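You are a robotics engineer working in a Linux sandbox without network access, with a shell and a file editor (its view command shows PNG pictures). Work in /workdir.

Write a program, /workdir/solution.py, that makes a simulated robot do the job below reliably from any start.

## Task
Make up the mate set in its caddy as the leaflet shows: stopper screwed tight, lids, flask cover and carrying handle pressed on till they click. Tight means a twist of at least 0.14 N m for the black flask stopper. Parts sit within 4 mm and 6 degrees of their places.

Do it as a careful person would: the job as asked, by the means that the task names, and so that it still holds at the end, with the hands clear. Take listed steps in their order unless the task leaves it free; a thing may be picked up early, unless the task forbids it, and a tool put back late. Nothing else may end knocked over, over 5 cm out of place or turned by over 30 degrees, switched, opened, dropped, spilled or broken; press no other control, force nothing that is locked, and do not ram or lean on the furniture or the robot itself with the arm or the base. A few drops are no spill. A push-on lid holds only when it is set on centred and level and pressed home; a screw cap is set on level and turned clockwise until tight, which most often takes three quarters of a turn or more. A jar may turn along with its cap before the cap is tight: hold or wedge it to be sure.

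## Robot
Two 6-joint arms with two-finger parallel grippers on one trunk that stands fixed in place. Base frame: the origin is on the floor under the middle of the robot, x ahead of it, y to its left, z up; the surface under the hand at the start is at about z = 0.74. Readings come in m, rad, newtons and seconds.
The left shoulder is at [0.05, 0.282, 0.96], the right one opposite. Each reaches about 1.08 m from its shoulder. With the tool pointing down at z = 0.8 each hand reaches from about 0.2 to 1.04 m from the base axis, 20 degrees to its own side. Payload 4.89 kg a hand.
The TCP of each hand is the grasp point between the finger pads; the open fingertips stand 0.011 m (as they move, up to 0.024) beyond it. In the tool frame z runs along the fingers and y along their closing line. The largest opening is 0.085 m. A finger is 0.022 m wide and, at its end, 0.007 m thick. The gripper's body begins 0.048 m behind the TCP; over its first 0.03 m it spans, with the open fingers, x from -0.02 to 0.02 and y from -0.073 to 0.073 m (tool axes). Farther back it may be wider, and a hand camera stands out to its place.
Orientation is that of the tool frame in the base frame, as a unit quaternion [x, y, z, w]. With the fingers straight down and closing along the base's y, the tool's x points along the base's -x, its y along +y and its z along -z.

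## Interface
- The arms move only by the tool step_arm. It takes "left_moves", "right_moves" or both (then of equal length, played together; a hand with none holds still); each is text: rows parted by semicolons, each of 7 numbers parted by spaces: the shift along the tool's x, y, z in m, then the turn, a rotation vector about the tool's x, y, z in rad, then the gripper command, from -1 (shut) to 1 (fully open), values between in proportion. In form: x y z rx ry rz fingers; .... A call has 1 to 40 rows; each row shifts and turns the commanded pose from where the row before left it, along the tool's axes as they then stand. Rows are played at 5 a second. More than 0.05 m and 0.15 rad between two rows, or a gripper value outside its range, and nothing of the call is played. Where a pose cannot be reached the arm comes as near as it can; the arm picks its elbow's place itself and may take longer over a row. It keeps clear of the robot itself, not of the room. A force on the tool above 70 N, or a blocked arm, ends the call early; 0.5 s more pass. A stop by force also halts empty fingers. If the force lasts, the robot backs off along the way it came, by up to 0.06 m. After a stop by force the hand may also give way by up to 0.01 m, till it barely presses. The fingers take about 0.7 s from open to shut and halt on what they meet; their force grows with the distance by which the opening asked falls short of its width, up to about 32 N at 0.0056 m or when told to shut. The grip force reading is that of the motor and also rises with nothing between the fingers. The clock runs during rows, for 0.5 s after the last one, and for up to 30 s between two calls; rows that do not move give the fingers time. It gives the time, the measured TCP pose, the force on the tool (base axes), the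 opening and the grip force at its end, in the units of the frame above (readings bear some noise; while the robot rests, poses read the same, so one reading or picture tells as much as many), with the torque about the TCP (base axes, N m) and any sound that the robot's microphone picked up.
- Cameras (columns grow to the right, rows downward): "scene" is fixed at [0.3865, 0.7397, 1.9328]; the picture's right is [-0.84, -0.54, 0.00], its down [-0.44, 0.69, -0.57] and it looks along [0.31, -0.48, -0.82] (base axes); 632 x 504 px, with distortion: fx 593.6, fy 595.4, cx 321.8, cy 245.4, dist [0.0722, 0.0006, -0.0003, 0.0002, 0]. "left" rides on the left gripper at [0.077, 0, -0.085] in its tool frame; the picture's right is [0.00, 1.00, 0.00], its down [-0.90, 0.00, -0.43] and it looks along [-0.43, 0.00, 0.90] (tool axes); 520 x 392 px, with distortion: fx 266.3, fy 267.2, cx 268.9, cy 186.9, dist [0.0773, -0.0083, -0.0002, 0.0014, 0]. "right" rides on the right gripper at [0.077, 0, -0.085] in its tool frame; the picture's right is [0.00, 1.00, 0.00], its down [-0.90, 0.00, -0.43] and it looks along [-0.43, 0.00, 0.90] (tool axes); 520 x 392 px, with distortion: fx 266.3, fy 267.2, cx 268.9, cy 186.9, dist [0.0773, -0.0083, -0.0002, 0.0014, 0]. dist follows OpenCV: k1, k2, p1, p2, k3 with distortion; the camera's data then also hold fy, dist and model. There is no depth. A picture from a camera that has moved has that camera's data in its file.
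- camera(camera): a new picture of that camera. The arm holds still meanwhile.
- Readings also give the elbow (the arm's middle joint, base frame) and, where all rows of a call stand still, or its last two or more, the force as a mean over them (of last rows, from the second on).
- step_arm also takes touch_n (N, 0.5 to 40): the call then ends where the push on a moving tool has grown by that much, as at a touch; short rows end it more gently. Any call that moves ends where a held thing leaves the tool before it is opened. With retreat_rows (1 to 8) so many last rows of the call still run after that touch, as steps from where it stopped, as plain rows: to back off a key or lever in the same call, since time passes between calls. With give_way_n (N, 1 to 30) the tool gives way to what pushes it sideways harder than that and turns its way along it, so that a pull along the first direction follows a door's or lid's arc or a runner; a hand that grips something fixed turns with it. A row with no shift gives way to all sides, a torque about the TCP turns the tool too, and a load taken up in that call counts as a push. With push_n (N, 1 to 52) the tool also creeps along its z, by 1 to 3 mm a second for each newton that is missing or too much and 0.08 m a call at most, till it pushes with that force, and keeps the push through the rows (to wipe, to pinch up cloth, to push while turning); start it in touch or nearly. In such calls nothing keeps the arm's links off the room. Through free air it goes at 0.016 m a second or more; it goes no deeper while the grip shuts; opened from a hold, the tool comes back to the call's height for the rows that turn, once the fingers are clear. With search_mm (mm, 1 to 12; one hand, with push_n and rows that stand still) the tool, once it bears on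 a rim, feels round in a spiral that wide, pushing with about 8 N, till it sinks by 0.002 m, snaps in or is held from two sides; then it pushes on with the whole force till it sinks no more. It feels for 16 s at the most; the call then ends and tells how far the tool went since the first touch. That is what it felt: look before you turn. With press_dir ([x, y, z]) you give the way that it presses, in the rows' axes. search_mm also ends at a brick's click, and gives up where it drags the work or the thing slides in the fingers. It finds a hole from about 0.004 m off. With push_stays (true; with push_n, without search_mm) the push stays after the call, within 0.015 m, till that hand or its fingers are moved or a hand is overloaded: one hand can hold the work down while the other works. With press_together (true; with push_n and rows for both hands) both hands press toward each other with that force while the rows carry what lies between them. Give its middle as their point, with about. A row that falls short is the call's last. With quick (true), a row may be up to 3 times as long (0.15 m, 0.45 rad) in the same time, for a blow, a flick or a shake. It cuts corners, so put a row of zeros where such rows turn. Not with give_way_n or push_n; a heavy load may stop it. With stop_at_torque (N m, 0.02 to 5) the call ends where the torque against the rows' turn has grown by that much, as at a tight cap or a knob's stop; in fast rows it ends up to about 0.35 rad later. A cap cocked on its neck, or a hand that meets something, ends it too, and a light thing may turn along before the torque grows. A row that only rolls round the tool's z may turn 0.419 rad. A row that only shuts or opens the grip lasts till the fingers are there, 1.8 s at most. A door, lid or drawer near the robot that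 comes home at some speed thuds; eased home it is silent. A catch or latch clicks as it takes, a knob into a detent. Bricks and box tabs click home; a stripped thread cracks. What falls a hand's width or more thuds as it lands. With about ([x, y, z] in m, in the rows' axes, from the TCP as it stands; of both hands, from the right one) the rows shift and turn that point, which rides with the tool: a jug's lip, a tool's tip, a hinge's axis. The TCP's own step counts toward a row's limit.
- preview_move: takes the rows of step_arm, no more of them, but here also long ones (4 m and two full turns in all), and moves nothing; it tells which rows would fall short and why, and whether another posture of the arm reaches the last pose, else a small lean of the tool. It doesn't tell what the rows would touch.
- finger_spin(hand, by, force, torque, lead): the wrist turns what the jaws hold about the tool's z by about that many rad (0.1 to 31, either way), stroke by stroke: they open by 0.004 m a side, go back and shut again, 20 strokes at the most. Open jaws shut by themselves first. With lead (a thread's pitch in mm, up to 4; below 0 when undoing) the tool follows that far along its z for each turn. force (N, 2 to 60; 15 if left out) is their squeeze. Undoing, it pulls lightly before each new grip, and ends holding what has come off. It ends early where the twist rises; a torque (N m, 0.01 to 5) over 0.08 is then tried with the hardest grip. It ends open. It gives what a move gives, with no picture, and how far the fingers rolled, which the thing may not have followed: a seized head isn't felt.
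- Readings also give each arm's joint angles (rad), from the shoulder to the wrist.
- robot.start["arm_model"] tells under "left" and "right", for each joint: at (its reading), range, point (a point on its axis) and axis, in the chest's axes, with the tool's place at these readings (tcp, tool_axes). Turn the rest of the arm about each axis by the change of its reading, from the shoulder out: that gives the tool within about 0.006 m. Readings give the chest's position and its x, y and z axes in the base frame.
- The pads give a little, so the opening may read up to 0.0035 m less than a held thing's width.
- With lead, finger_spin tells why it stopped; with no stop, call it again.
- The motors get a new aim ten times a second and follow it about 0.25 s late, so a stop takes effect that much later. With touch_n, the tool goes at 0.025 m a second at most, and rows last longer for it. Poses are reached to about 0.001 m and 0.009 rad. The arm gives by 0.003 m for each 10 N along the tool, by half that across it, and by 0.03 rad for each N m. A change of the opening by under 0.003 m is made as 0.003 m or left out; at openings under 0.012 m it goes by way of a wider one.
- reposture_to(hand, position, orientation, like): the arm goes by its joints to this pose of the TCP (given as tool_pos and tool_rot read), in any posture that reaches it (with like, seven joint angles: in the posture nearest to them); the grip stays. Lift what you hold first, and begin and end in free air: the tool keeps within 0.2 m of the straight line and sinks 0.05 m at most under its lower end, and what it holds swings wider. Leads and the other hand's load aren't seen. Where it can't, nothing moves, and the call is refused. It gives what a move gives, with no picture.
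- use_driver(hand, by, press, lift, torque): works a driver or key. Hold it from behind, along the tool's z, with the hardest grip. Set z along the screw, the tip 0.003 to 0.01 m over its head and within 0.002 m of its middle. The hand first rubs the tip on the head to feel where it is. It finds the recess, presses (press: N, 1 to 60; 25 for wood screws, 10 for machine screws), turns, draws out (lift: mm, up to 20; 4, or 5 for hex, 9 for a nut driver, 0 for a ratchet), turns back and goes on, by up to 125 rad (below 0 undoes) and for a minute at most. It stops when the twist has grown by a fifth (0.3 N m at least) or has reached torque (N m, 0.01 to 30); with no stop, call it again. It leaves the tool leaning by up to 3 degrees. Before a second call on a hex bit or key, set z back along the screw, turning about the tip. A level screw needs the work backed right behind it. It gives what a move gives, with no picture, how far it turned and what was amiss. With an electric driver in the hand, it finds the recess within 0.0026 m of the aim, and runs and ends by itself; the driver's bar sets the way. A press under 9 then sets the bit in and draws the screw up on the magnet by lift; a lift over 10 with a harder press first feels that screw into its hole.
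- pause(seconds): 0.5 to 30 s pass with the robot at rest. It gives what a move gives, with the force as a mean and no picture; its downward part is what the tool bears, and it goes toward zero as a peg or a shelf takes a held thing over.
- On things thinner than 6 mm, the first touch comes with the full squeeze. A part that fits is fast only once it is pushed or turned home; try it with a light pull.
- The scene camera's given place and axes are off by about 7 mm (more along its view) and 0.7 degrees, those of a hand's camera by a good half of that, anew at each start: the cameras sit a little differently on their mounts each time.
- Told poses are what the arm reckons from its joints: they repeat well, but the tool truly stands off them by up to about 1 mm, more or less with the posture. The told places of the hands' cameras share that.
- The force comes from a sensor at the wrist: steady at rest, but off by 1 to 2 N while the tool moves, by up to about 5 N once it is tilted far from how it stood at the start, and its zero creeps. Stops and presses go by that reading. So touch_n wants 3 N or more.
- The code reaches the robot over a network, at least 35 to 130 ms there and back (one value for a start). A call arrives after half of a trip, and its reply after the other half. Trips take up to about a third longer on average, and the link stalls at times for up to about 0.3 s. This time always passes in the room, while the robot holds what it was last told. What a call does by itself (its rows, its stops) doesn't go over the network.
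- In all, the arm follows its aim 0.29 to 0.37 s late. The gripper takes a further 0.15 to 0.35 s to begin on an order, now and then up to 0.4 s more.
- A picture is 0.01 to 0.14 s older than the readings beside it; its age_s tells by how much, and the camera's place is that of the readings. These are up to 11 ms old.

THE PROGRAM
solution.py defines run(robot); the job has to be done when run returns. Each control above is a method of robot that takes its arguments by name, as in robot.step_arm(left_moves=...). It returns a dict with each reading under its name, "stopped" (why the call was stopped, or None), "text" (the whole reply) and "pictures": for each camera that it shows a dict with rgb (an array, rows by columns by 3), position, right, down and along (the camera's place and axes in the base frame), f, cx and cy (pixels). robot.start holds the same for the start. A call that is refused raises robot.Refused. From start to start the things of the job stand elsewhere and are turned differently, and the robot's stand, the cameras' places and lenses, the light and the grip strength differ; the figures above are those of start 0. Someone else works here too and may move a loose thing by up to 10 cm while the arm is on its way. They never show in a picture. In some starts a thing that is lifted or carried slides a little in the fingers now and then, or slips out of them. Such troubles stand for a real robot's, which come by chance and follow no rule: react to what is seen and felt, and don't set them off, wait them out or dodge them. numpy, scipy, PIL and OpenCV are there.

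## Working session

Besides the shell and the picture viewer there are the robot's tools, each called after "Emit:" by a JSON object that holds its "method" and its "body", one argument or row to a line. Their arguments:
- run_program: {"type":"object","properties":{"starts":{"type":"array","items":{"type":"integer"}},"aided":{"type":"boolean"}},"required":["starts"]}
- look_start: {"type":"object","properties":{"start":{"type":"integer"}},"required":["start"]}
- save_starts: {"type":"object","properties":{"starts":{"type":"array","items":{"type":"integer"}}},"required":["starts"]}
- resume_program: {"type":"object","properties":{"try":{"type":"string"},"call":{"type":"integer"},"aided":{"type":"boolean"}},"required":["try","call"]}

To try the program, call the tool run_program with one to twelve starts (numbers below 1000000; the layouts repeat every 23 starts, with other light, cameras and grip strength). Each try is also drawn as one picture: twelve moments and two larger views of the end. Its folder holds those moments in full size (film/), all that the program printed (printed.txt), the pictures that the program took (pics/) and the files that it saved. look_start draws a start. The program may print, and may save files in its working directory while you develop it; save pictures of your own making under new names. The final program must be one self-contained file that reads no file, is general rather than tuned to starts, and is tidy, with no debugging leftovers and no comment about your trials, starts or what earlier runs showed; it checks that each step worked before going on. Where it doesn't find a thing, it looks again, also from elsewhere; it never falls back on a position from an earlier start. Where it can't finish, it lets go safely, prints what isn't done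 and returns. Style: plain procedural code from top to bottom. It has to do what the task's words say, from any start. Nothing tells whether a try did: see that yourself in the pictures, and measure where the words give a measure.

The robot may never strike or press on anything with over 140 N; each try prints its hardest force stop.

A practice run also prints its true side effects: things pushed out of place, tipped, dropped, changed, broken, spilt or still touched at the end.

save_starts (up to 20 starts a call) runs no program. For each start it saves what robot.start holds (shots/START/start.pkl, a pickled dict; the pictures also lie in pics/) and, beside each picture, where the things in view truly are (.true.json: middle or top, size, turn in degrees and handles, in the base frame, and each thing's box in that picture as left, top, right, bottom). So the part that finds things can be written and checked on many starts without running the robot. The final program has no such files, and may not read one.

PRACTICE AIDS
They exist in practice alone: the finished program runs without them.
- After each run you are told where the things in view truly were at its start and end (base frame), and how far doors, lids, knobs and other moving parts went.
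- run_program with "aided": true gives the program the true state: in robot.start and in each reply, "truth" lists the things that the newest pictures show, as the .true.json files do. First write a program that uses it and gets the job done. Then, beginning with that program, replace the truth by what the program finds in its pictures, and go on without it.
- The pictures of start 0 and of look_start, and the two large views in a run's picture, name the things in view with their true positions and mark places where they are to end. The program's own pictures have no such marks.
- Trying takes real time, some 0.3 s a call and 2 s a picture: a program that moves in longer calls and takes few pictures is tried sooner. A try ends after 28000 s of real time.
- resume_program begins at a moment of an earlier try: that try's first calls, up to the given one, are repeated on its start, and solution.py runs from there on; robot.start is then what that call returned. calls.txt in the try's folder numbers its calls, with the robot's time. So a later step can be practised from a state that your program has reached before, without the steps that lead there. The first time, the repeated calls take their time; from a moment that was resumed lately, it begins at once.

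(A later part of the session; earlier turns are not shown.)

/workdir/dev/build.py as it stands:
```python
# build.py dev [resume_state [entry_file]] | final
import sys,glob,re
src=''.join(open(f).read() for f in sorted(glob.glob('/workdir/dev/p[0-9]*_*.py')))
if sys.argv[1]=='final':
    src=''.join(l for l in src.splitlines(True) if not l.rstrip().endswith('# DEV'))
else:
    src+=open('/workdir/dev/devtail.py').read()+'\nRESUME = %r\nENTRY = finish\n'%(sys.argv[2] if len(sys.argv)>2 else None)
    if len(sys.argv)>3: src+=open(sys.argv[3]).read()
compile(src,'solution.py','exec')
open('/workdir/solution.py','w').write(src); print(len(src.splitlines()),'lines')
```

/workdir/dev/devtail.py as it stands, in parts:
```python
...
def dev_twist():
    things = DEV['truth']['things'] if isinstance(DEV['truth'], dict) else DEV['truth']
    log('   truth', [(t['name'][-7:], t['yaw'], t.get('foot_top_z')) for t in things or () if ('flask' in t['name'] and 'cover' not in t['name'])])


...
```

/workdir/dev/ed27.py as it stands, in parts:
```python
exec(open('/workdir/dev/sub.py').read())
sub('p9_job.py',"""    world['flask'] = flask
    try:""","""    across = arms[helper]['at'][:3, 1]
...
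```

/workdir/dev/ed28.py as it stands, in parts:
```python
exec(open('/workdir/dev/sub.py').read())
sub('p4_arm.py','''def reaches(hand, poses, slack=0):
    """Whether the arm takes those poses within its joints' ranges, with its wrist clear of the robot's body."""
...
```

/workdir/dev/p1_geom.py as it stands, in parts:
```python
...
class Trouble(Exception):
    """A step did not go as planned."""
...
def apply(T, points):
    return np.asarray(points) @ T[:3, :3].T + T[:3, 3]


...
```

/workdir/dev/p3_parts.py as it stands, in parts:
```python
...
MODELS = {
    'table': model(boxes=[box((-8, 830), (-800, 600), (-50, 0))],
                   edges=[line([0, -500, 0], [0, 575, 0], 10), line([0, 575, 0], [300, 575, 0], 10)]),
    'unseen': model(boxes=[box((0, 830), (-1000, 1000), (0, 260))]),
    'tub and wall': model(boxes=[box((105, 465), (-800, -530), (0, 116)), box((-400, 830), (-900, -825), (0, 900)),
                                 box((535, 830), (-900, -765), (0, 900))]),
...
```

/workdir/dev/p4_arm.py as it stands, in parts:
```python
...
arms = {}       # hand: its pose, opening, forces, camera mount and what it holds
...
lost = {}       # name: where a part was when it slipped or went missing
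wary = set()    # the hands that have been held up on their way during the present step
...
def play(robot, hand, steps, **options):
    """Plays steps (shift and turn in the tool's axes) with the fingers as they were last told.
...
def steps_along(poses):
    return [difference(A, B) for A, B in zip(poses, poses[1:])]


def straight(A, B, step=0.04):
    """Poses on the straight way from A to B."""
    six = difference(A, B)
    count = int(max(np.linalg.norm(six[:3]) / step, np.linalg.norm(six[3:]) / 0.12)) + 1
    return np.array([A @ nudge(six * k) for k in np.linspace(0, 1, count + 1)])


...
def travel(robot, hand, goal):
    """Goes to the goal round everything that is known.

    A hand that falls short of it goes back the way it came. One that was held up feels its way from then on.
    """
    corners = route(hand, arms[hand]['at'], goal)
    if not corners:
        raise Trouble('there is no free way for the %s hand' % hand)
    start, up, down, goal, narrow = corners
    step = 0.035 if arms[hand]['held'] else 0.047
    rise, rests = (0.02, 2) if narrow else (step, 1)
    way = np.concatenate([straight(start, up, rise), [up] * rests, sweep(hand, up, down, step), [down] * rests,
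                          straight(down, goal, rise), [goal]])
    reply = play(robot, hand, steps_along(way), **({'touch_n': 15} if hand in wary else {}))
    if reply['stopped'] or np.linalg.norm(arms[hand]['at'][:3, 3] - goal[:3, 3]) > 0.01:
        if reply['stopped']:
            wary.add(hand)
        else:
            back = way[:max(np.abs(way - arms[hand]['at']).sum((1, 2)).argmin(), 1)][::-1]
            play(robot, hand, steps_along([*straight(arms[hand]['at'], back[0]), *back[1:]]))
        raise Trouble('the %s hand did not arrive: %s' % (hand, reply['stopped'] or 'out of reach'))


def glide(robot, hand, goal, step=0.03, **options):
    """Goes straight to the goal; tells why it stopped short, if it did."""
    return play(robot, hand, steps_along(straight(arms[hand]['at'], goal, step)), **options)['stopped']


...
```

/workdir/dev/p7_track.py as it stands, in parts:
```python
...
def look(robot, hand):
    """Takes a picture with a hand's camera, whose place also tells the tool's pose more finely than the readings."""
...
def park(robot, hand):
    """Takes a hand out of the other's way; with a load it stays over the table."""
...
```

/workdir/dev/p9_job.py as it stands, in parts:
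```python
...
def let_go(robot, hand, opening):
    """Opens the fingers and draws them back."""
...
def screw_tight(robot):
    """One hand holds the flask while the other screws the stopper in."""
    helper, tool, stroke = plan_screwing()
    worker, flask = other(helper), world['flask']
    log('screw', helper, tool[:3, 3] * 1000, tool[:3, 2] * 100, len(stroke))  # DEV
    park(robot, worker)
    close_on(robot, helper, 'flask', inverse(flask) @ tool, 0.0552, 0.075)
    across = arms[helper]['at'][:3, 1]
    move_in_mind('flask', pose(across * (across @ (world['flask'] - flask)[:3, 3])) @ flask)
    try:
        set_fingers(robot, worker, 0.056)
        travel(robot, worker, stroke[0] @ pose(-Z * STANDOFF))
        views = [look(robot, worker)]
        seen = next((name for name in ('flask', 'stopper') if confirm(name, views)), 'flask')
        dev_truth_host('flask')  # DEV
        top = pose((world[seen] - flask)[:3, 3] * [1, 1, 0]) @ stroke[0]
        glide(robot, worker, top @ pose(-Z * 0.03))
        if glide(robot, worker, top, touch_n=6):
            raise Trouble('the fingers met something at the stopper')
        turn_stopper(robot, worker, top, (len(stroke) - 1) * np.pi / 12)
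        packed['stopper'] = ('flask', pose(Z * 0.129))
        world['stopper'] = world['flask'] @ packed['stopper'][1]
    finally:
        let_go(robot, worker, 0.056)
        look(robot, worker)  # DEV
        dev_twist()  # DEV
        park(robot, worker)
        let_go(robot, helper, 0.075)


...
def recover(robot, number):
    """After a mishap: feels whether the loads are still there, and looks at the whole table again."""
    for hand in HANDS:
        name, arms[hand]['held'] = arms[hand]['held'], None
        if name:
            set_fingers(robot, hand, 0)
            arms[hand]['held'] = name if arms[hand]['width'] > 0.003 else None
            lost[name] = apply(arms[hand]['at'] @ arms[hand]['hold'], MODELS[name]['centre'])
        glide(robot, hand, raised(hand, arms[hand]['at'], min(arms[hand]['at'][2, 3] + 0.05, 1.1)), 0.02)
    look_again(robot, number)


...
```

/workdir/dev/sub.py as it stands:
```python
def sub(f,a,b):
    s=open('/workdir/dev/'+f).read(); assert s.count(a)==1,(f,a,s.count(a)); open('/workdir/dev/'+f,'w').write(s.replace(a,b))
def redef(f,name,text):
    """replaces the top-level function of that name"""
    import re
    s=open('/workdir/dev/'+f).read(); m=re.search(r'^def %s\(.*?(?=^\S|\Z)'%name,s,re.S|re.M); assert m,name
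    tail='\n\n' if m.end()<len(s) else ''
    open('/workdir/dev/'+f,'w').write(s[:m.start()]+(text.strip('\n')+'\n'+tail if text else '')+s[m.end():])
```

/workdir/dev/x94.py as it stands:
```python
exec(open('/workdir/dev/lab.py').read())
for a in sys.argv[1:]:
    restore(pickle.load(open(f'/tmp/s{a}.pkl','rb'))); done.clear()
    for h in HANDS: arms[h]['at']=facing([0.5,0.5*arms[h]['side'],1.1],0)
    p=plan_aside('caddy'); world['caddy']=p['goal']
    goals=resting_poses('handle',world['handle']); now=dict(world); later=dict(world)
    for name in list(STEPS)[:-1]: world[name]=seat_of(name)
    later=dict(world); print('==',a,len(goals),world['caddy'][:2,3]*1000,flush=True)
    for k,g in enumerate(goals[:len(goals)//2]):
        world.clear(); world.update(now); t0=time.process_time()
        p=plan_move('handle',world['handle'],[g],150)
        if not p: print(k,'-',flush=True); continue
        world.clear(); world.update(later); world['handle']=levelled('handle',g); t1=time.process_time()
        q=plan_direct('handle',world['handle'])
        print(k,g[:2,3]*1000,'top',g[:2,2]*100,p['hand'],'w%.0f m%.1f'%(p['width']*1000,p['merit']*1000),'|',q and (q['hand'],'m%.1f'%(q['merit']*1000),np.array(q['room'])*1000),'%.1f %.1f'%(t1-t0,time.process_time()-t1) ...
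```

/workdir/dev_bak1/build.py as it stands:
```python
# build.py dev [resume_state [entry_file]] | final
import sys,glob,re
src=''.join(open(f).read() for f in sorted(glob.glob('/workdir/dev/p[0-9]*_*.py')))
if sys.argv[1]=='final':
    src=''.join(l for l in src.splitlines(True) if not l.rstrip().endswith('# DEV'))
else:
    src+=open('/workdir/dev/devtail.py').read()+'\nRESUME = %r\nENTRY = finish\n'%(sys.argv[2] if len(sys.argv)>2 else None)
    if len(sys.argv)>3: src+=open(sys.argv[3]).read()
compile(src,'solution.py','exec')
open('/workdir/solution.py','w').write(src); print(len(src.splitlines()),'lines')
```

```bash
cd /workdir/dev; grep -hn "# DEV" p*.py | grep -vE "^\S+\s+(log|dev_verdict|dev_plan|dev_rest|dev_held|dev_truth|dev_truth_host|dev_checkpoint|dev_report)\(" | cut -c1-170; echo ---; grep -h "# DEV" p*.py | grep -E "robot|pop|update| = " | cut -c1-170
cat > ed29.py <<'EOF'
exec(open('/workdir/dev/sub.py').read())
sub('p9_job.py','''        look(robot, worker)  # DEV
        dev_twist()  # DEV
        park(robot, worker)
''','''        look(robot, worker)
        dev_twist()  # DEV
        with contextlib.suppress(Trouble):
            park(robot, worker)
''')
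s=open('p4_arm.py').read()
a=s.index("    reply = play(robot, hand, steps_along(way), **({'touch_n': 15}"); b=s.index("def glide(")
s=s[:a]+'''    arm, guard = arms[hand], {'touch_n': 15} if hand in wary else {}
    stopped = play(robot, hand, steps_along(way), **guard)['stopped']
    if not stopped and 0.01 < np.linalg.norm((goal - arm['at'])[:3, 3]) < 0.03:
        stopped = glide(robot, hand, goal, **guard)
    if stopped:
        wary.add(hand)
        raise Trouble('the %s hand was held up: %s' % (hand, stopped))
    if np.linalg.norm((goal - arm['at'])[:3, 3]) > 0.01:
        back = way[:max(np.abs(way - arm['at']).sum((1, 2)).argmin(), 1)][::-1]
        play(robot, hand, steps_along([*straight(arm['at'], back[0]), *back[1:]]))
        raise Trouble('the %s hand does not reach its goal' % hand)


'''+s[b:]
open('p4_arm.py','w').write(s)
sub('p9_job.py','''            lost[name] = apply(arms[hand]['at'] @ arms[hand]['hold'], MODELS[name]['centre'])
''','''            lost[name] = apply(arms[hand]['at'] @ arms[hand]['hold'], MODELS[name]['centre'])
        elif arms[hand]['grip'] == -1 and arms[hand]['width'] > 0.005:
            let_go(robot, hand, arms[hand]['width'] + 0.014)
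''')
sub('p9_job.py','''    """After a mishap: feels whether the loads are still there, and looks at the whole table again."""''',
'''    """After a mishap: feels whether the loads are still there, lets go of anything else, and looks at the table again."""''')
EOF
python ed29.py; grep -n "def travel" -A26 p4_arm.py; grep -n "def recover" -A14 p9_job.py
```

```text
110:                best.update(leave=leave[2] @ inverse(G), parting=leave[3], room=(take[1], leave[1]))  # DEV
58:    dev_arm_drop(name)  # DEV
176:    watched = watched or DEV.get('watch')  # DEV
316:        look(robot, worker)  # DEV
317:        dev_twist()  # DEV
482:            dev_give_up(name, mishaps[name], trouble)  # DEV
---
                best.update(leave=leave[2] @ inverse(G), parting=leave[3], room=(take[1], leave[1]))  # DEV
    watched = watched or DEV.get('watch')  # DEV
        look(robot, worker)  # DEV
253:def travel(robot, hand, goal):
254-    """Goes to the goal round everything that is known.
255-
256-    A hand that falls short of it goes back the way it came. One that was held up feels its way from then on.
257-    """
258-    corners = route(hand, arms[hand]['at'], goal)
259-    if not corners:
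260-        raise Trouble('there is no free way for the %s hand' % hand)
261-    start, up, down, goal, narrow = corners
262-    step = 0.035 if arms[hand]['held'] else 0.047
263-    rise, rests = (0.02, 2) if narrow else (step, 1)
264-    way = np.concatenate([straight(start, up, rise), [up] * rests, sweep(hand, up, down, step), [down] * rests,
265-                          straight(down, goal, rise), [goal]])
266-    arm, guard = arms[hand], {'touch_n': 15} if hand in wary else {}
267-    stopped = play(robot, hand, steps_along(way), **guard)['stopped']
268-    if not stopped and 0.01 < np.linalg.norm((goal - arm['at'])[:3, 3]) < 0.03:
269-        stopped = glide(robot, hand, goal, **guard)
270-    if stopped:
271-        wary.add(hand)
272-        raise Trouble('the %s hand was held up: %s' % (hand, stopped))
273-    if np.linalg.norm((goal - arm['at'])[:3, 3]) > 0.01:
274-        back = way[:max(np.abs(way - arm['at']).sum((1, 2)).argmin(), 1)][::-1]
275-        play(robot, hand, steps_along([*straight(arm['at'], back[0]), *back[1:]]))
276-        raise Trouble('the %s hand does not reach its goal' % hand)
277-
278-
279-def glide(robot, hand, goal, step=0.03, **options):
444:def recover(robot, number):
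445-    """After a mishap: feels whether the loads are still there, lets go of anything else, and looks at the table again."""
446-    for hand in HANDS:
447-        name, arms[hand]['held'] = arms[hand]['held'], None
448-        if name:
449-            set_fingers(robot, hand, 0)
450-            arms[hand]['held'] = name if arms[hand]['width'] > 0.003 else None
451-            lost[name] = apply(arms[hand]['at'] @ arms[hand]['hold'], MODELS[name]['centre'])
452-        elif arms[hand]['grip'] == -1 and arms[hand]['width'] > 0.005:
453-            let_go(robot, hand, arms[hand]['width'] + 0.014)
454-        glide(robot, hand, raised(hand, arms[hand]['at'], min(arms[hand]['at'][2, 3] + 0.05, 1.1)), 0.02)
455-    look_again(robot, number)
456-
457-
458-def work(robot):
```

```bash
cd /workdir/dev; python build.py final; python /tmp/unused.py; grep -cE "DEV|dev_" ../solution.py; cp ../solution.py ../backup/final_3.py; cp p*.py ../backup/; pkill -f x94.py
```

```text
2157 lines
unused function run
undefined []
max line 143
0
```

Emit:
{"method": "run_program", "body": {
  "starts": [276,278,281,282,283,287,293,298]
}}

```text
start 276: the program ran to its end; ended at 1220 s after 555 calls; force stops 0; side effects: none; picture: runs/045_start276/film.png
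truly, at the start (base frame, m): mate caddy middle [0.843, 0.033, 0.768], turned 157.0 degrees; caddy divider middle [0.83, 0.28, 0.784], turned 0.0 degrees; caddy divider middle [0.875, 0.28, 0.784], turned 0.0 degrees; caddy divider middle [0.92, 0.28, 0.784], turned 0.0 degrees; slim blue flask middle [0.855, 0.43, 0.822], turned -90.0 degrees; small wooden mate middle [0.705, 0.307, 0.791], turned -102.0 degrees; steel mate straw middle [0.93, 0.375, 0.826], turned -90.0 degrees; straw brush middle [0.93, 0.435, 0.813], turned -90.0 degrees; green yerba tin middle [1.004, -0.126, 0.783], turned 135.0 degrees; white pourer middle [1.001, -0.292, 0.761], turned 1.0 degrees; red sugar tin middle [0.895, -0.296, 0.789], turned 83.0 degrees; white pourer middle [0.819, -0.299, 0.764], turned -70.0 degrees; black flask stopper middle [0.863, 0.356, 0.765], turned -65.0 degrees; steel flask cover middle [0.675, 0.482, 0.766], turned 125.0 degrees; green tin lid middle [0.664, -0.148, 0.764], turned 5.0 degrees; red tin lid middle [0.68, -0.315, 0.769], turned -91.0 degrees
truly, at the end (base frame, m): mate caddy middle [0.752, 0.039, 0.768], turned 90.0 degrees; caddy divider middle [0.741, -0.029, 0.781], turned -90.0 degrees; caddy divider middle [0.742, 0.038, 0.781], turned -91.0 degrees; caddy divider middle [0.742, 0.107, 0.781], turned -90.0 degrees; slim blue flask middle [0.742, -0.062, 0.819], turned -122.0 degrees; small wooden mate middle [0.742, 0.141, 0.788], turned -179.0 degrees; steel mate straw middle [0.792, -0.03, 0.821], turned -38.0 degrees; straw brush middle [0.791, 0.106, 0.808], turned -100.0 degrees; green yerba tin middle [0.742, 0.004, 0.786], turned -166.0 degrees; red sugar tin middle [0.741, 0.073, 0.786], turned -124.0 degrees; steel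 flask cover middle [0.742, -0.062, 0.894], turned 142.0 degrees; green tin lid middle [0.742, 0.004, 0.831], turned -42.0 degrees; red tin lid middle [0.742, 0.073, 0.831], turned 0.0 degrees; carrying handle middle [0.741, 0.039, 0.864], turned 90.0 degrees
The set is made up.

start 278: the program ran to its end; ended at 1202 s after 549 calls; force stops 0; side effects: none; picture: runs/045_start278/film.png
truly, at the start (base frame, m): mate caddy middle [0.778, 0.126, 0.768], turned -177.0 degrees; caddy divider middle [0.83, 0.33, 0.784], turned 0.0 degrees; caddy divider middle [0.875, 0.33, 0.784], turned 0.0 degrees; caddy divider middle [0.92, 0.33, 0.784], turned 0.0 degrees; slim blue flask middle [0.966, 0.626, 0.767], turned 175.0 degrees; small wooden mate middle [0.702, 0.332, 0.791], turned -41.0 degrees; steel mate straw middle [0.93, 0.425, 0.826], turned -90.0 degrees; straw brush middle [0.93, 0.485, 0.814], turned -90.0 degrees; green yerba tin middle [1.036, -0.203, 0.769], turned 94.0 degrees; white pourer middle [0.791, -0.146, 0.764], turned -89.0 degrees; red sugar tin middle [0.879, -0.239, 0.789], turned -89.0 degrees; white pourer middle [0.791, -0.228, 0.764], turned 135.0 degrees; black flask stopper middle [0.661, 0.493, 0.754], turned 21.0 degrees; steel flask cover middle [0.825, 0.52, 0.771], turned 24.0 degrees; green tin lid middle [0.671, -0.137, 0.769], turned 140.0 degrees; red tin lid middle [0.68, -0.226, 0.769], turned -166.0 degrees
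truly, at the end (base frame, m): mate caddy middle [0.702, 0.072, 0.768], turned -90.0 degrees; caddy divider middle [0.713, 0.14, 0.781], turned -90.0 degrees; caddy divider middle [0.713, 0.072, 0.781], turned -90.0 degrees; caddy divider middle [0.713, 0.004, 0.781], turned -90.0 degrees; slim blue flask middle [0.712, 0.174, 0.819], turned -105.0 degrees; small wooden mate middle [0.713, -0.03, 0.788], turned -131.0 degrees; steel mate straw middle [0.664, 0.14, 0.821], turned -75.0 degrees; straw brush middle [0.663, 0.004, 0.808], turned -103.0 degrees; green yerba tin middle [0.714, 0.106, 0.786], turned 103.0 degrees; red sugar tin middle [0.713, 0.037, 0.786], turned -6.0 degrees; steel flask cover middle [0.712, 0.174, 0.894], turned -13.0 degrees; green tin lid middle [0.714, 0.106, 0.831], turned -105.0 degrees; red tin lid middle [0.713, 0.037, 0.831], turned 177.0 degrees; carrying handle middle [0.713, 0.072, 0.864], turned 90.0 degrees
The set is made up.

start 281: the program ran to its end; ended at 1202 s after 542 calls; force stops 0; side effects: none; picture: runs/045_start281/film.png
truly, at the start (base frame, m): mate caddy middle [0.778, 0.148, 0.768], turned 91.0 degrees; caddy divider middle [0.83, 0.38, 0.784], turned 0.0 degrees; caddy divider middle [0.875, 0.38, 0.784], turned 0.0 degrees; caddy divider middle [0.92, 0.38, 0.784], turned 0.0 degrees; slim blue flask middle [0.878, 0.557, 0.822], turned 86.0 degrees; small wooden mate middle [0.746, 0.41, 0.791], turned 151.0 degrees; steel mate straw middle [0.93, 0.475, 0.826], turned -90.0 degrees; straw brush middle [0.93, 0.535, 0.813], turned -90.0 degrees; green yerba tin middle [1.003, 0.009, 0.778], turned -87.0 degrees; white pourer middle [0.883, -0.029, 0.758], turned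 -34.0 degrees; red sugar tin middle [0.923, -0.119, 0.789], turned 101.0 degrees; white pourer middle [1.012, -0.161, 0.755], turned -77.0 degrees; black flask stopper middle [0.829, 0.451, 0.765], turned -86.0 degrees; steel flask cover middle [0.731, 0.548, 0.771], turned 92.0 degrees; green tin lid middle [0.677, -0.09, 0.769], turned 8.0 degrees; red tin lid middle [0.74, -0.19, 0.769], turned 180.0 degrees
truly, at the end (base frame, m): mate caddy middle [0.693, 0.12, 0.768], turned 90.0 degrees; caddy divider middle [0.683, 0.052, 0.781], turned -90.0 degrees; caddy divider middle [0.683, 0.12, 0.781], turned -90.0 degrees; caddy divider middle [0.683, 0.188, 0.781], turned -90.0 degrees; slim blue flask middle [0.683, 0.019, 0.819], turned 55.0 degrees; small wooden mate middle [0.682, 0.223, 0.788], turned 52.0 degrees; steel mate straw middle [0.733, 0.052, 0.821], turned -78.0 degrees; straw brush middle [0.732, 0.188, 0.808], turned -96.0 degrees; red sugar tin middle [0.683, 0.153, 0.786], turned -40.0 degrees; steel flask cover middle [0.683, 0.019, 0.894], turned 58.0 degrees; green tin lid middle [0.683, 0.086, 0.831], turned -7.0 degrees; red tin lid middle [0.683, 0.153, 0.831], turned -123.0 degrees; carrying handle middle [0.682, 0.12, 0.864], turned 90.0 degrees
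The set is made up.

start 282: the program ran to its end; ended at 1222 s after 552 calls; force stops 0; side effects: none; picture: runs/045_start282/film.png
truly, at the start (base frame, m): mate caddy middle [0.774, -0.161, 0.768], turned 9.0 degrees; caddy divider middle [0.829, 0.187, 0.784], turned -1.0 degrees; caddy divider middle [0.874, 0.186, 0.784], turned -1.0 degrees; caddy divider middle [0.919, 0.185, 0.784], turned -1.0 degrees; slim blue flask middle [0.785, 0.365, 0.822], turned 168.0 degrees; small wooden mate middle [0.736, 0.168, 0.791], turned 49.0 degrees; steel mate straw middle [0.931, 0.28, 0.826], turned -91.0 degrees; straw brush middle [0.932, 0.34, 0.813], turned -91.0 degrees; green yerba tin middle [1.02, -0.339, 0.783], turned -86.0 degrees; white pourer middle [0.863, -0.303, 0.764], turned 93.0 degrees; red sugar tin middle [0.997, -0.175, 0.778], turned 152.0 degrees; white pourer middle [0.825, -0.39, 0.764], turned -90.0 degrees; black flask stopper middle [0.915, 0.435, 0.754], turned 77.0 degrees; steel flask cover middle [0.673, 0.34, 0.769], turned -166.0 degrees; green tin lid middle [0.695, -0.299, 0.769], turned -92.0 degrees; red tin lid middle [0.695, -0.39, 0.769], turned -101.0 degrees
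truly, at the end (base frame, m): mate caddy middle [0.751, -0.044, 0.768], turned 73.0 degrees; caddy divider middle [0.722, -0.106, 0.781], turned -107.0 degrees; caddy divider middle [0.741, -0.041, 0.781], turned -108.0 degrees; caddy divider middle [0.761, 0.024, 0.781], turned -107.0 degrees; slim blue flask middle [0.71, -0.137, 0.819], turned 124.0 degrees; small wooden mate middle [0.771, 0.057, 0.788], turned -32.0 degrees; steel mate straw middle [0.768, -0.121, 0.821], turned -33.0 degrees; straw brush middle [0.809, 0.01, 0.808], turned -100.0 degrees; green yerba tin middle [0.732, -0.074, 0.786], turned -163.0 degrees; red sugar tin middle [0.752, -0.008, 0.786], turned 12.0 degrees; steel flask cover middle [0.71, -0.137, 0.894], turned 151.0 degrees; green tin lid middle [0.732, -0.074, 0.831], turned -53.0 degrees; red tin lid middle [0.752, -0.008, 0.831], turned -19.0 degrees; carrying handle middle [0.741, -0.041, 0.864], turned 73.0 degrees
The set is made up.

start 283: the program ran to its end; ended at 1220 s after 553 calls; force stops 0; side effects: none; picture: runs/045_start283/film.png
truly, at the start (base frame, m): mate caddy middle [0.845, 0.097, 0.768], turned 27.0 degrees; caddy divider middle [0.873, 0.33, 0.784], turned -3.0 degrees; caddy divider middle [0.918, 0.328, 0.784], turned -3.0 degrees; caddy divider middle [0.963, 0.325, 0.784], turned -3.0 degrees; slim blue flask middle [0.875, 0.444, 0.822], turned -179.0 degrees; small wooden mate middle [0.762, 0.316, 0.791], turned 166.0 degrees; steel mate straw middle [0.979, 0.419, 0.826], turned -93.0 degrees; straw brush middle [0.982, 0.479, 0.813], turned -93.0 degrees; green yerba tin middle [1.017, -0.022, 0.769], turned 9.0 degrees; white pourer middle [0.911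, -0.16, 0.764], turned -180.0 degrees; red sugar tin middle [1.005, -0.228, 0.789], turned -109.0 degrees; white pourer middle [0.844, -0.236, 0.764], turned 139.0 degrees; black flask stopper middle [0.743, 0.408, 0.766], turned -13.0 degrees; steel flask cover middle [0.882, 0.549, 0.767], turned 134.0 degrees; green tin lid middle [0.727, -0.084, 0.764], turned 33.0 degrees; red tin lid middle [0.711, -0.251, 0.767], turned 135.0 degrees
truly, at the end (base frame, m): mate caddy middle [0.782, 0.063, 0.768], turned 107.0 degrees; caddy divider middle [0.793, -0.005, 0.781], turned -73.0 degrees; caddy divider middle [0.773, 0.06, 0.781], turned -73.0 degrees; caddy divider middle [0.752, 0.126, 0.781], turned -73.0 degrees; slim blue flask middle [0.803, -0.038, 0.819], turned 155.0 degrees; small wooden mate middle [0.742, 0.158, 0.788], turned 106.0 degrees; steel mate straw middle [0.84, 0.01, 0.821], turned -173.0 degrees; straw brush middle [0.801, 0.14, 0.808], turned 133.0 degrees; green yerba tin middle [0.784, 0.027, 0.786], turned -165.0 degrees; red sugar tin middle [0.764, 0.093, 0.786], turned -18.0 degrees; steel flask cover middle [0.803, -0.038, 0.894], turned 92.0 degrees; green tin lid middle [0.784, 0.027, 0.831], turned -79.0 degrees; red tin lid middle [0.764, 0.093, 0.831], turned 133.0 degrees; carrying handle middle [0.772, 0.06, 0.864], turned 107.0 degrees
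The set is made up.

start 287: the program ran to its end; ended at 1581 s after 689 calls; force stops 0; side effects: none; picture: runs/045_start287/film.png
truly, at the start (base frame, m): mate caddy middle [0.86, 0.047, 0.768], turned -32.0 degrees; caddy divider middle [0.83, 0.28, 0.784], turned 0.0 degrees; caddy divider middle [0.875, 0.28, 0.784], turned 0.0 degrees; caddy divider middle [0.92, 0.28, 0.784], turned 0.0 degrees; slim blue flask middle [0.757, 0.566, 0.768], turned -176.0 degrees; small wooden mate middle [0.705, 0.272, 0.791], turned 15.0 degrees; steel mate straw middle [0.93, 0.375, 0.826], turned -90.0 degrees; straw brush middle [0.93, 0.435, 0.814], turned -90.0 degrees; green yerba tin middle [1.076, -0.17, 0.769], turned -100.0 degrees; white pourer middle [0.925, -0.158, 0.764], turned 8.0 degrees; red sugar tin middle [0.911, -0.289, 0.789], turned -94.0 degrees; white pourer middle [1.001, -0.257, 0.762], turned 75.0 degrees; black flask stopper middle [0.866, 0.405, 0.765], turned 17.0 degrees; steel flask cover middle [0.667, 0.471, 0.766], turned 50.0 degrees; green tin lid middle [0.701, -0.155, 0.769], turned 34.0 degrees; red tin lid middle [0.727, -0.264, 0.769], turned 72.0 degrees
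truly, at the end (base frame, m): mate caddy middle [0.731, 0.049, 0.768], turned -82.0 degrees; caddy divider middle [0.732, 0.118, 0.781], turned -82.0 degrees; caddy divider middle [0.742, 0.051, 0.781], turned -82.0 degrees; caddy divider middle [0.752, -0.017, 0.781], turned -82.0 degrees; slim blue flask middle [0.726, 0.153, 0.819], turned 9.0 degrees; small wooden mate middle [0.757, -0.052, 0.788], turned -67.0 degrees; steel mate straw middle [0.682, 0.11, 0.821], turned -69.0 degrees; straw brush middle [0.703, -0.024, 0.808], turned -87.0 degrees; steel flask cover middle [0.726, 0.153, 0.894], turned 67.0 degrees; green tin lid middle [0.737, 0.086, 0.831], turned 65.0 degrees; red tin lid middle [0.748, 0.016, 0.831], turned 144.0 degrees; carrying handle middle [0.742, 0.051, 0.864], turned 98.0 degrees
The set is made up.

start 293: the program ran to its end; ended at 1280 s after 383 calls; force stops 0; side effects: none; picture: runs/045_start293/film.png
truly, at the start (base frame, m): mate caddy middle [0.795, 0.007, 0.768], turned 9.0 degrees; caddy divider middle [0.83, 0.226, 0.784], turned 0.0 degrees; caddy divider middle [0.875, 0.226, 0.784], turned 0.0 degrees; caddy divider middle [0.92, 0.226, 0.784], turned 0.0 degrees; slim blue flask middle [0.846, 0.409, 0.822], turned -168.0 degrees; small wooden mate middle [0.745, 0.185, 0.791], turned -77.0 degrees; steel mate straw middle [0.93, 0.321, 0.826], turned -90.0 degrees; straw brush middle [0.93, 0.381, 0.813], turned -90.0 degrees; green yerba tin middle [0.891, -0.208, 0.789], turned -122.0 degrees; white pourer middle [1.01, -0.198, 0.758], turned 75.0 degrees; red sugar tin middle [1.021, -0.33, 0.783], turned -17.0 degrees; white pourer middle [0.825, -0.34, 0.764], turned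 -90.0 degrees; black flask stopper middle [0.794, 0.313, 0.765], turned 5.0 degrees; steel flask cover middle [0.675, 0.443, 0.766], turned -18.0 degrees; green tin lid middle [0.703, -0.233, 0.769], turned -84.0 degrees; red tin lid middle [0.657, -0.338, 0.766], turned -101.0 degrees
truly, at the end (base frame, m): mate caddy middle [0.73, -0.018, 0.768], turned -98.0 degrees; caddy divider middle [0.745, 0.044, 0.789], turned -82.0 degrees; caddy divider middle [0.872, 0.228, 0.784], turned 0.0 degrees; caddy divider middle [0.92, 0.226, 0.784], turned 0.0 degrees; slim blue flask middle [0.846, 0.409, 0.822], turned -168.0 degrees; small wooden mate middle [0.745, 0.185, 0.791], turned -77.0 degrees; steel mate straw middle [0.93, 0.321, 0.826], turned -90.0 degrees; straw brush middle [0.93, 0.381, 0.813], turned -90.0 degrees; green yerba tin middle [0.891, -0.208, 0.789], turned -122.0 degrees; white pourer middle [1.01, -0.198, 0.758], turned 75.0 degrees; red sugar tin middle [1.021, -0.33, 0.783], turned -17.0 degrees; white pourer middle [0.825, -0.34, 0.764], turned -90.0 degrees; black flask stopper middle [0.794, 0.313, 0.765], turned 5.0 degrees; steel flask cover middle [0.675, 0.443, 0.766], turned -18.0 degrees; green tin lid middle [0.703, -0.233, 0.769], turned -84.0 degrees; red tin lid middle [0.657, -0.338, 0.766], turned -101.0 degrees
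Stopped: there is no way to grip the divider 1.
Not done: divider 1, divider 2, divider 3, green tin, red tin, mate, flask, stopper, pourer 1, pourer 2, red lid, green lid, cover, straw, brush, handle.

start 298: the program ran to its end; ended at 1579 s after 721 calls; force stops 0; side effects: none; picture: runs/045_start298/film.png
truly, at the start (base frame, m): mate caddy middle [0.751, 0.135, 0.768], turned -93.0 degrees; caddy divider middle [0.833, 0.378, 0.784], turned 1.0 degrees; caddy divider middle [0.878, 0.379, 0.784], turned 1.0 degrees; caddy divider middle [0.923, 0.379, 0.784], turned 1.0 degrees; slim blue flask middle [0.72, 0.666, 0.767], turned -175.0 degrees; small wooden mate middle [0.721, 0.397, 0.791], turned 90.0 degrees; steel mate straw middle [0.932, 0.474, 0.826], turned -89.0 degrees; straw brush middle [0.931, 0.534, 0.814], turned -89.0 degrees; green yerba tin middle [0.91, -0.095, 0.789], turned -90.0 degrees; white pourer middle [0.777, -0.222, 0.764], turned 93.0 degrees; red sugar tin middle [0.986, -0.128, 0.789], turned 85.0 degrees; white pourer middle [0.995, -0.05, 0.759], turned -101.0 degrees; black flask stopper middle [0.873, 0.616, 0.76], turned 179.0 degrees; steel flask cover middle [0.688, 0.568, 0.768], turned 109.0 degrees; green tin lid middle [0.689, -0.099, 0.769], turned 73.0 degrees; red tin lid middle [0.661, -0.207, 0.767], turned 97.0 degrees
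truly, at the end (base frame, m): mate caddy middle [0.692, 0.119, 0.768], turned 90.0 degrees; caddy divider middle [0.682, 0.051, 0.781], turned -90.0 degrees; caddy divider middle [0.682, 0.119, 0.781], turned -90.0 degrees; caddy divider middle [0.682, 0.187, 0.781], turned -90.0 degrees; slim blue flask middle [0.683, 0.016, 0.819], turned 22.0 degrees; small wooden mate middle [0.681, 0.22, 0.788], turned -5.0 degrees; steel mate straw middle [0.733, 0.051, 0.821], turned -79.0 degrees; straw brush middle [0.731, 0.187, 0.808], turned -95.0 degrees; green yerba tin middle [0.681, 0.085, 0.786], turned -157.0 degrees; red sugar tin middle [0.682, 0.154, 0.786], turned 163.0 degrees; steel flask cover middle [0.683, 0.016, 0.894], turned 120.0 degrees; green tin lid middle [0.681, 0.085, 0.831], turned 43.0 degrees; red tin lid middle [0.682, 0.154, 0.831], turned -177.0 degrees; carrying handle middle [0.682, 0.119, 0.864], turned 90.0 degrees
The set is made up.
```

```bash
cd /workdir; cmp solution.py backup/final_3.py && echo same; ls runs/045_start293; cat runs/045_start293/printed.txt | tail -40; cat runs/045_start293/calls.txt | cut -c1-200 | tail -60
```

```text
same
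calls.txt
film
film.png
pics
printed.txt
solution.py
Stopped: there is no way to grip the divider 1.
Not done: divider 1, divider 2, divider 3, green tin, red tin, mate, flask, stopper, pourer 1, pourer 2, red lid, green lid, cover, straw, brush, handle.
324 1054.7 s step_arm
325 1054.7 s camera
326 1057.9 s step_arm
327 1058.0 s camera
328 1062.3 s step_arm
329 1062.4 s camera
330 1066.8 s step_arm
331 1066.9 s camera
332 1069.9 s step_arm
333 1069.9 s camera
334 1075.3 s step_arm
335 1075.4 s camera
336 1086.3 s step_arm
337 1087.5 s step_arm
338 1093.5 s step_arm
339 1093.6 s camera
340 1099.0 s step_arm
341 1099.1 s camera
342 1103.7 s step_arm
343 1103.8 s camera
344 1135.1 s step_arm
345 1136.0 s step_arm
346 1140.0 s step_arm
347 1140.1 s camera
348 1142.9 s step_arm
349 1142.9 s camera
350 1147.9 s step_arm
351 1148.0 s camera
352 1155.2 s step_arm
353 1155.2 s camera
354 1159.4 s step_arm
355 1159.5 s camera
356 1167.1 s step_arm
357 1167.1 s camera
358 1173.3 s step_arm
359 1173.4 s camera
360 1177.8 s step_arm
361 1181.5 s step_arm
362 1181.6 s camera
363 1184.4 s step_arm
364 1184.5 s camera
365 1189.0 s step_arm
366 1189.1 s camera
367 1196.3 s step_arm
368 1196.4 s camera
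369 1200.8 s step_arm
370 1200.8 s camera
371 1208.5 s step_arm
372 1208.5 s camera
373 1214.7 s step_arm
374 1214.8 s camera
375 1226.2 s step_arm
376 1227.3 s step_arm
377 1232.3 s step_arm
378 1232.4 s camera
379 1240.1 s step_arm
380 1240.2 s camera
381 1244.8 s step_arm
382 1244.9 s camera
383 1279.6 s step_arm
```

View /workdir/runs/045_start293/film.png

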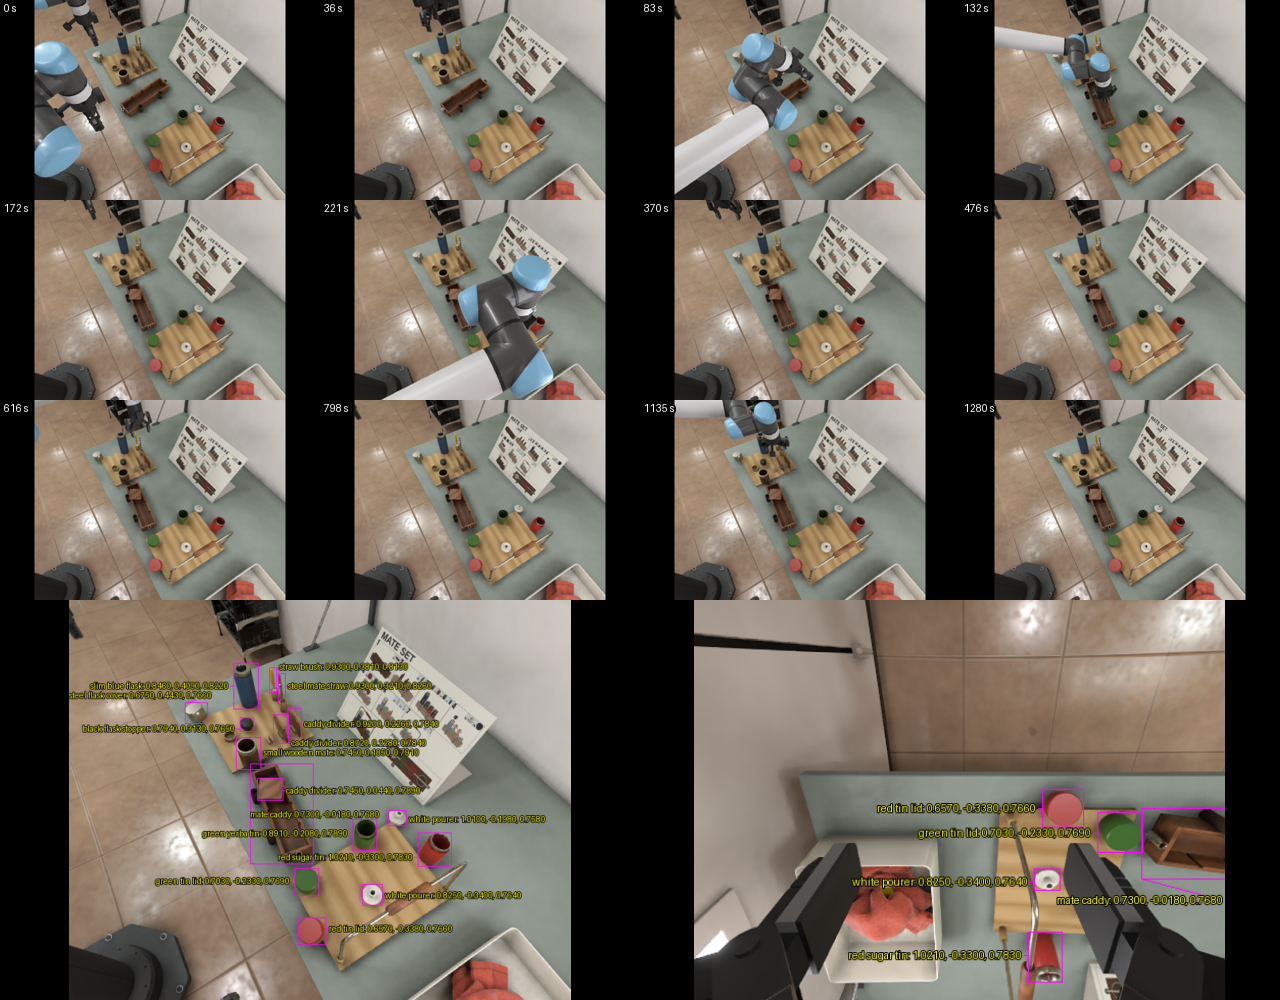

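```bash
cd /workdir; sed -n 20,75p runs/045_start293/calls.txt | tr '\n' ';'; echo; ls runs/045_start293/pics | grep png | sed -n 1,50p | tr '\n' ' '; wc -l solution.py
```

```text
20 50.2 s camera;21 52.9 s step_arm;22 53.0 s camera;23 57.9 s step_arm;24 58.0 s camera;25 65.2 s step_arm;26 65.3 s camera;27 69.4 s step_arm;28 69.4 s camera;29 77.0 s step_arm;30 77.1 s camera;31 83.3 s step_arm;32 83.3 s camera;33 110.5 s step_arm;34 112.3 s step_arm;35 117.8 s step_arm;36 117.9 s camera;37 118.9 s step_arm;38 122.0 s step_arm;39 122.1 s camera;40 123.9 s step_arm;41 125.4 s step_arm;42 125.5 s camera;43 132.2 s step_arm;44 132.3 s camera;45 133.3 s step_arm;46 136.1 s step_arm;47 137.8 s step_arm;48 139.4 s step_arm;49 139.4 s camera;50 144.6 s step_arm;51 149.8 s step_arm;52 149.9 s camera;53 150.9 s step_arm;54 154.0 s step_arm;55 154.1 s camera;56 156.5 s step_arm;57 158.1 s step_arm;58 158.2 s camera;59 162.9 s step_arm;60 164.0 s step_arm;61 165.3 s step_arm;62 166.3 s step_arm;63 171.8 s step_arm;64 171.9 s camera;65 174.7 s step_arm;66 174.7 s camera;67 179.5 s step_arm;68 179.6 s camera;69 187.0 s step_arm;70 187.0 s camera;71 191.2 s step_arm;72 191.3 s camera;73 198.9 s step_arm;74 198.9 s camera;75 205.1 s step_arm;
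000_left.png 000_right.png 000_scene.png 006_left.png 009_left.png 011_left.png 014_left.png 016_left.png 019_left.png 022_left.png 026_right.png 028_right.png 031_right.png 034_right.png 036_right.png 039_right.png 042_right.png 048_left.png 051_left.png 055_left.png 058_left.png 064_left.png 068_left.png 071_left.png 075_left.png 082_left.png 084_left.png 086_left.png 089_left.png 091_left.png 094_left.png 096_left.png 100_right.png 102_right.png 105_right.png 107_right.png 109_right.png 112_right.png 114_right.png 119_left.png 121_left.png 125_left.png 130_right.png 135_left.png 138_left.png 140_left.png 142_left.png 144_left.png 146_left.png 149_left.png 2157 solution.py
```

```bash
cd /workdir; cat dev/sheet.py; python dev/sheet.py 045_start293 48 102 4
```

```text
import sys,glob,cv2,numpy as np
run,a,b=sys.argv[1],int(sys.argv[2]),int(sys.argv[3])
fs=[f for f in sorted(glob.glob('/workdir/runs/%s/pics/*.png'%run)) if a<=int(f.split('/')[-1][:3])<=b and 'scene' not in f]
cols=int(sys.argv[4]) if len(sys.argv)>4 else 4
w=1600//cols; h=w*392//520
ims=[]
for f in fs:
    im=cv2.resize(cv2.imread(f),(w,h),interpolation=cv2.INTER_AREA); cv2.putText(im,f.split('/')[-1][:-4],(4,16),0,0.5,(0,255,255),1); ims.append(im)
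while len(ims)%cols: ims.append(np.zeros((h,w,3),np.uint8))
cv2.imwrite('/workdir/v/a.png',np.vstack([np.hstack(ims[i:i+cols]) for i in range(0,len(ims),cols)]))
print(len(fs))
17
```

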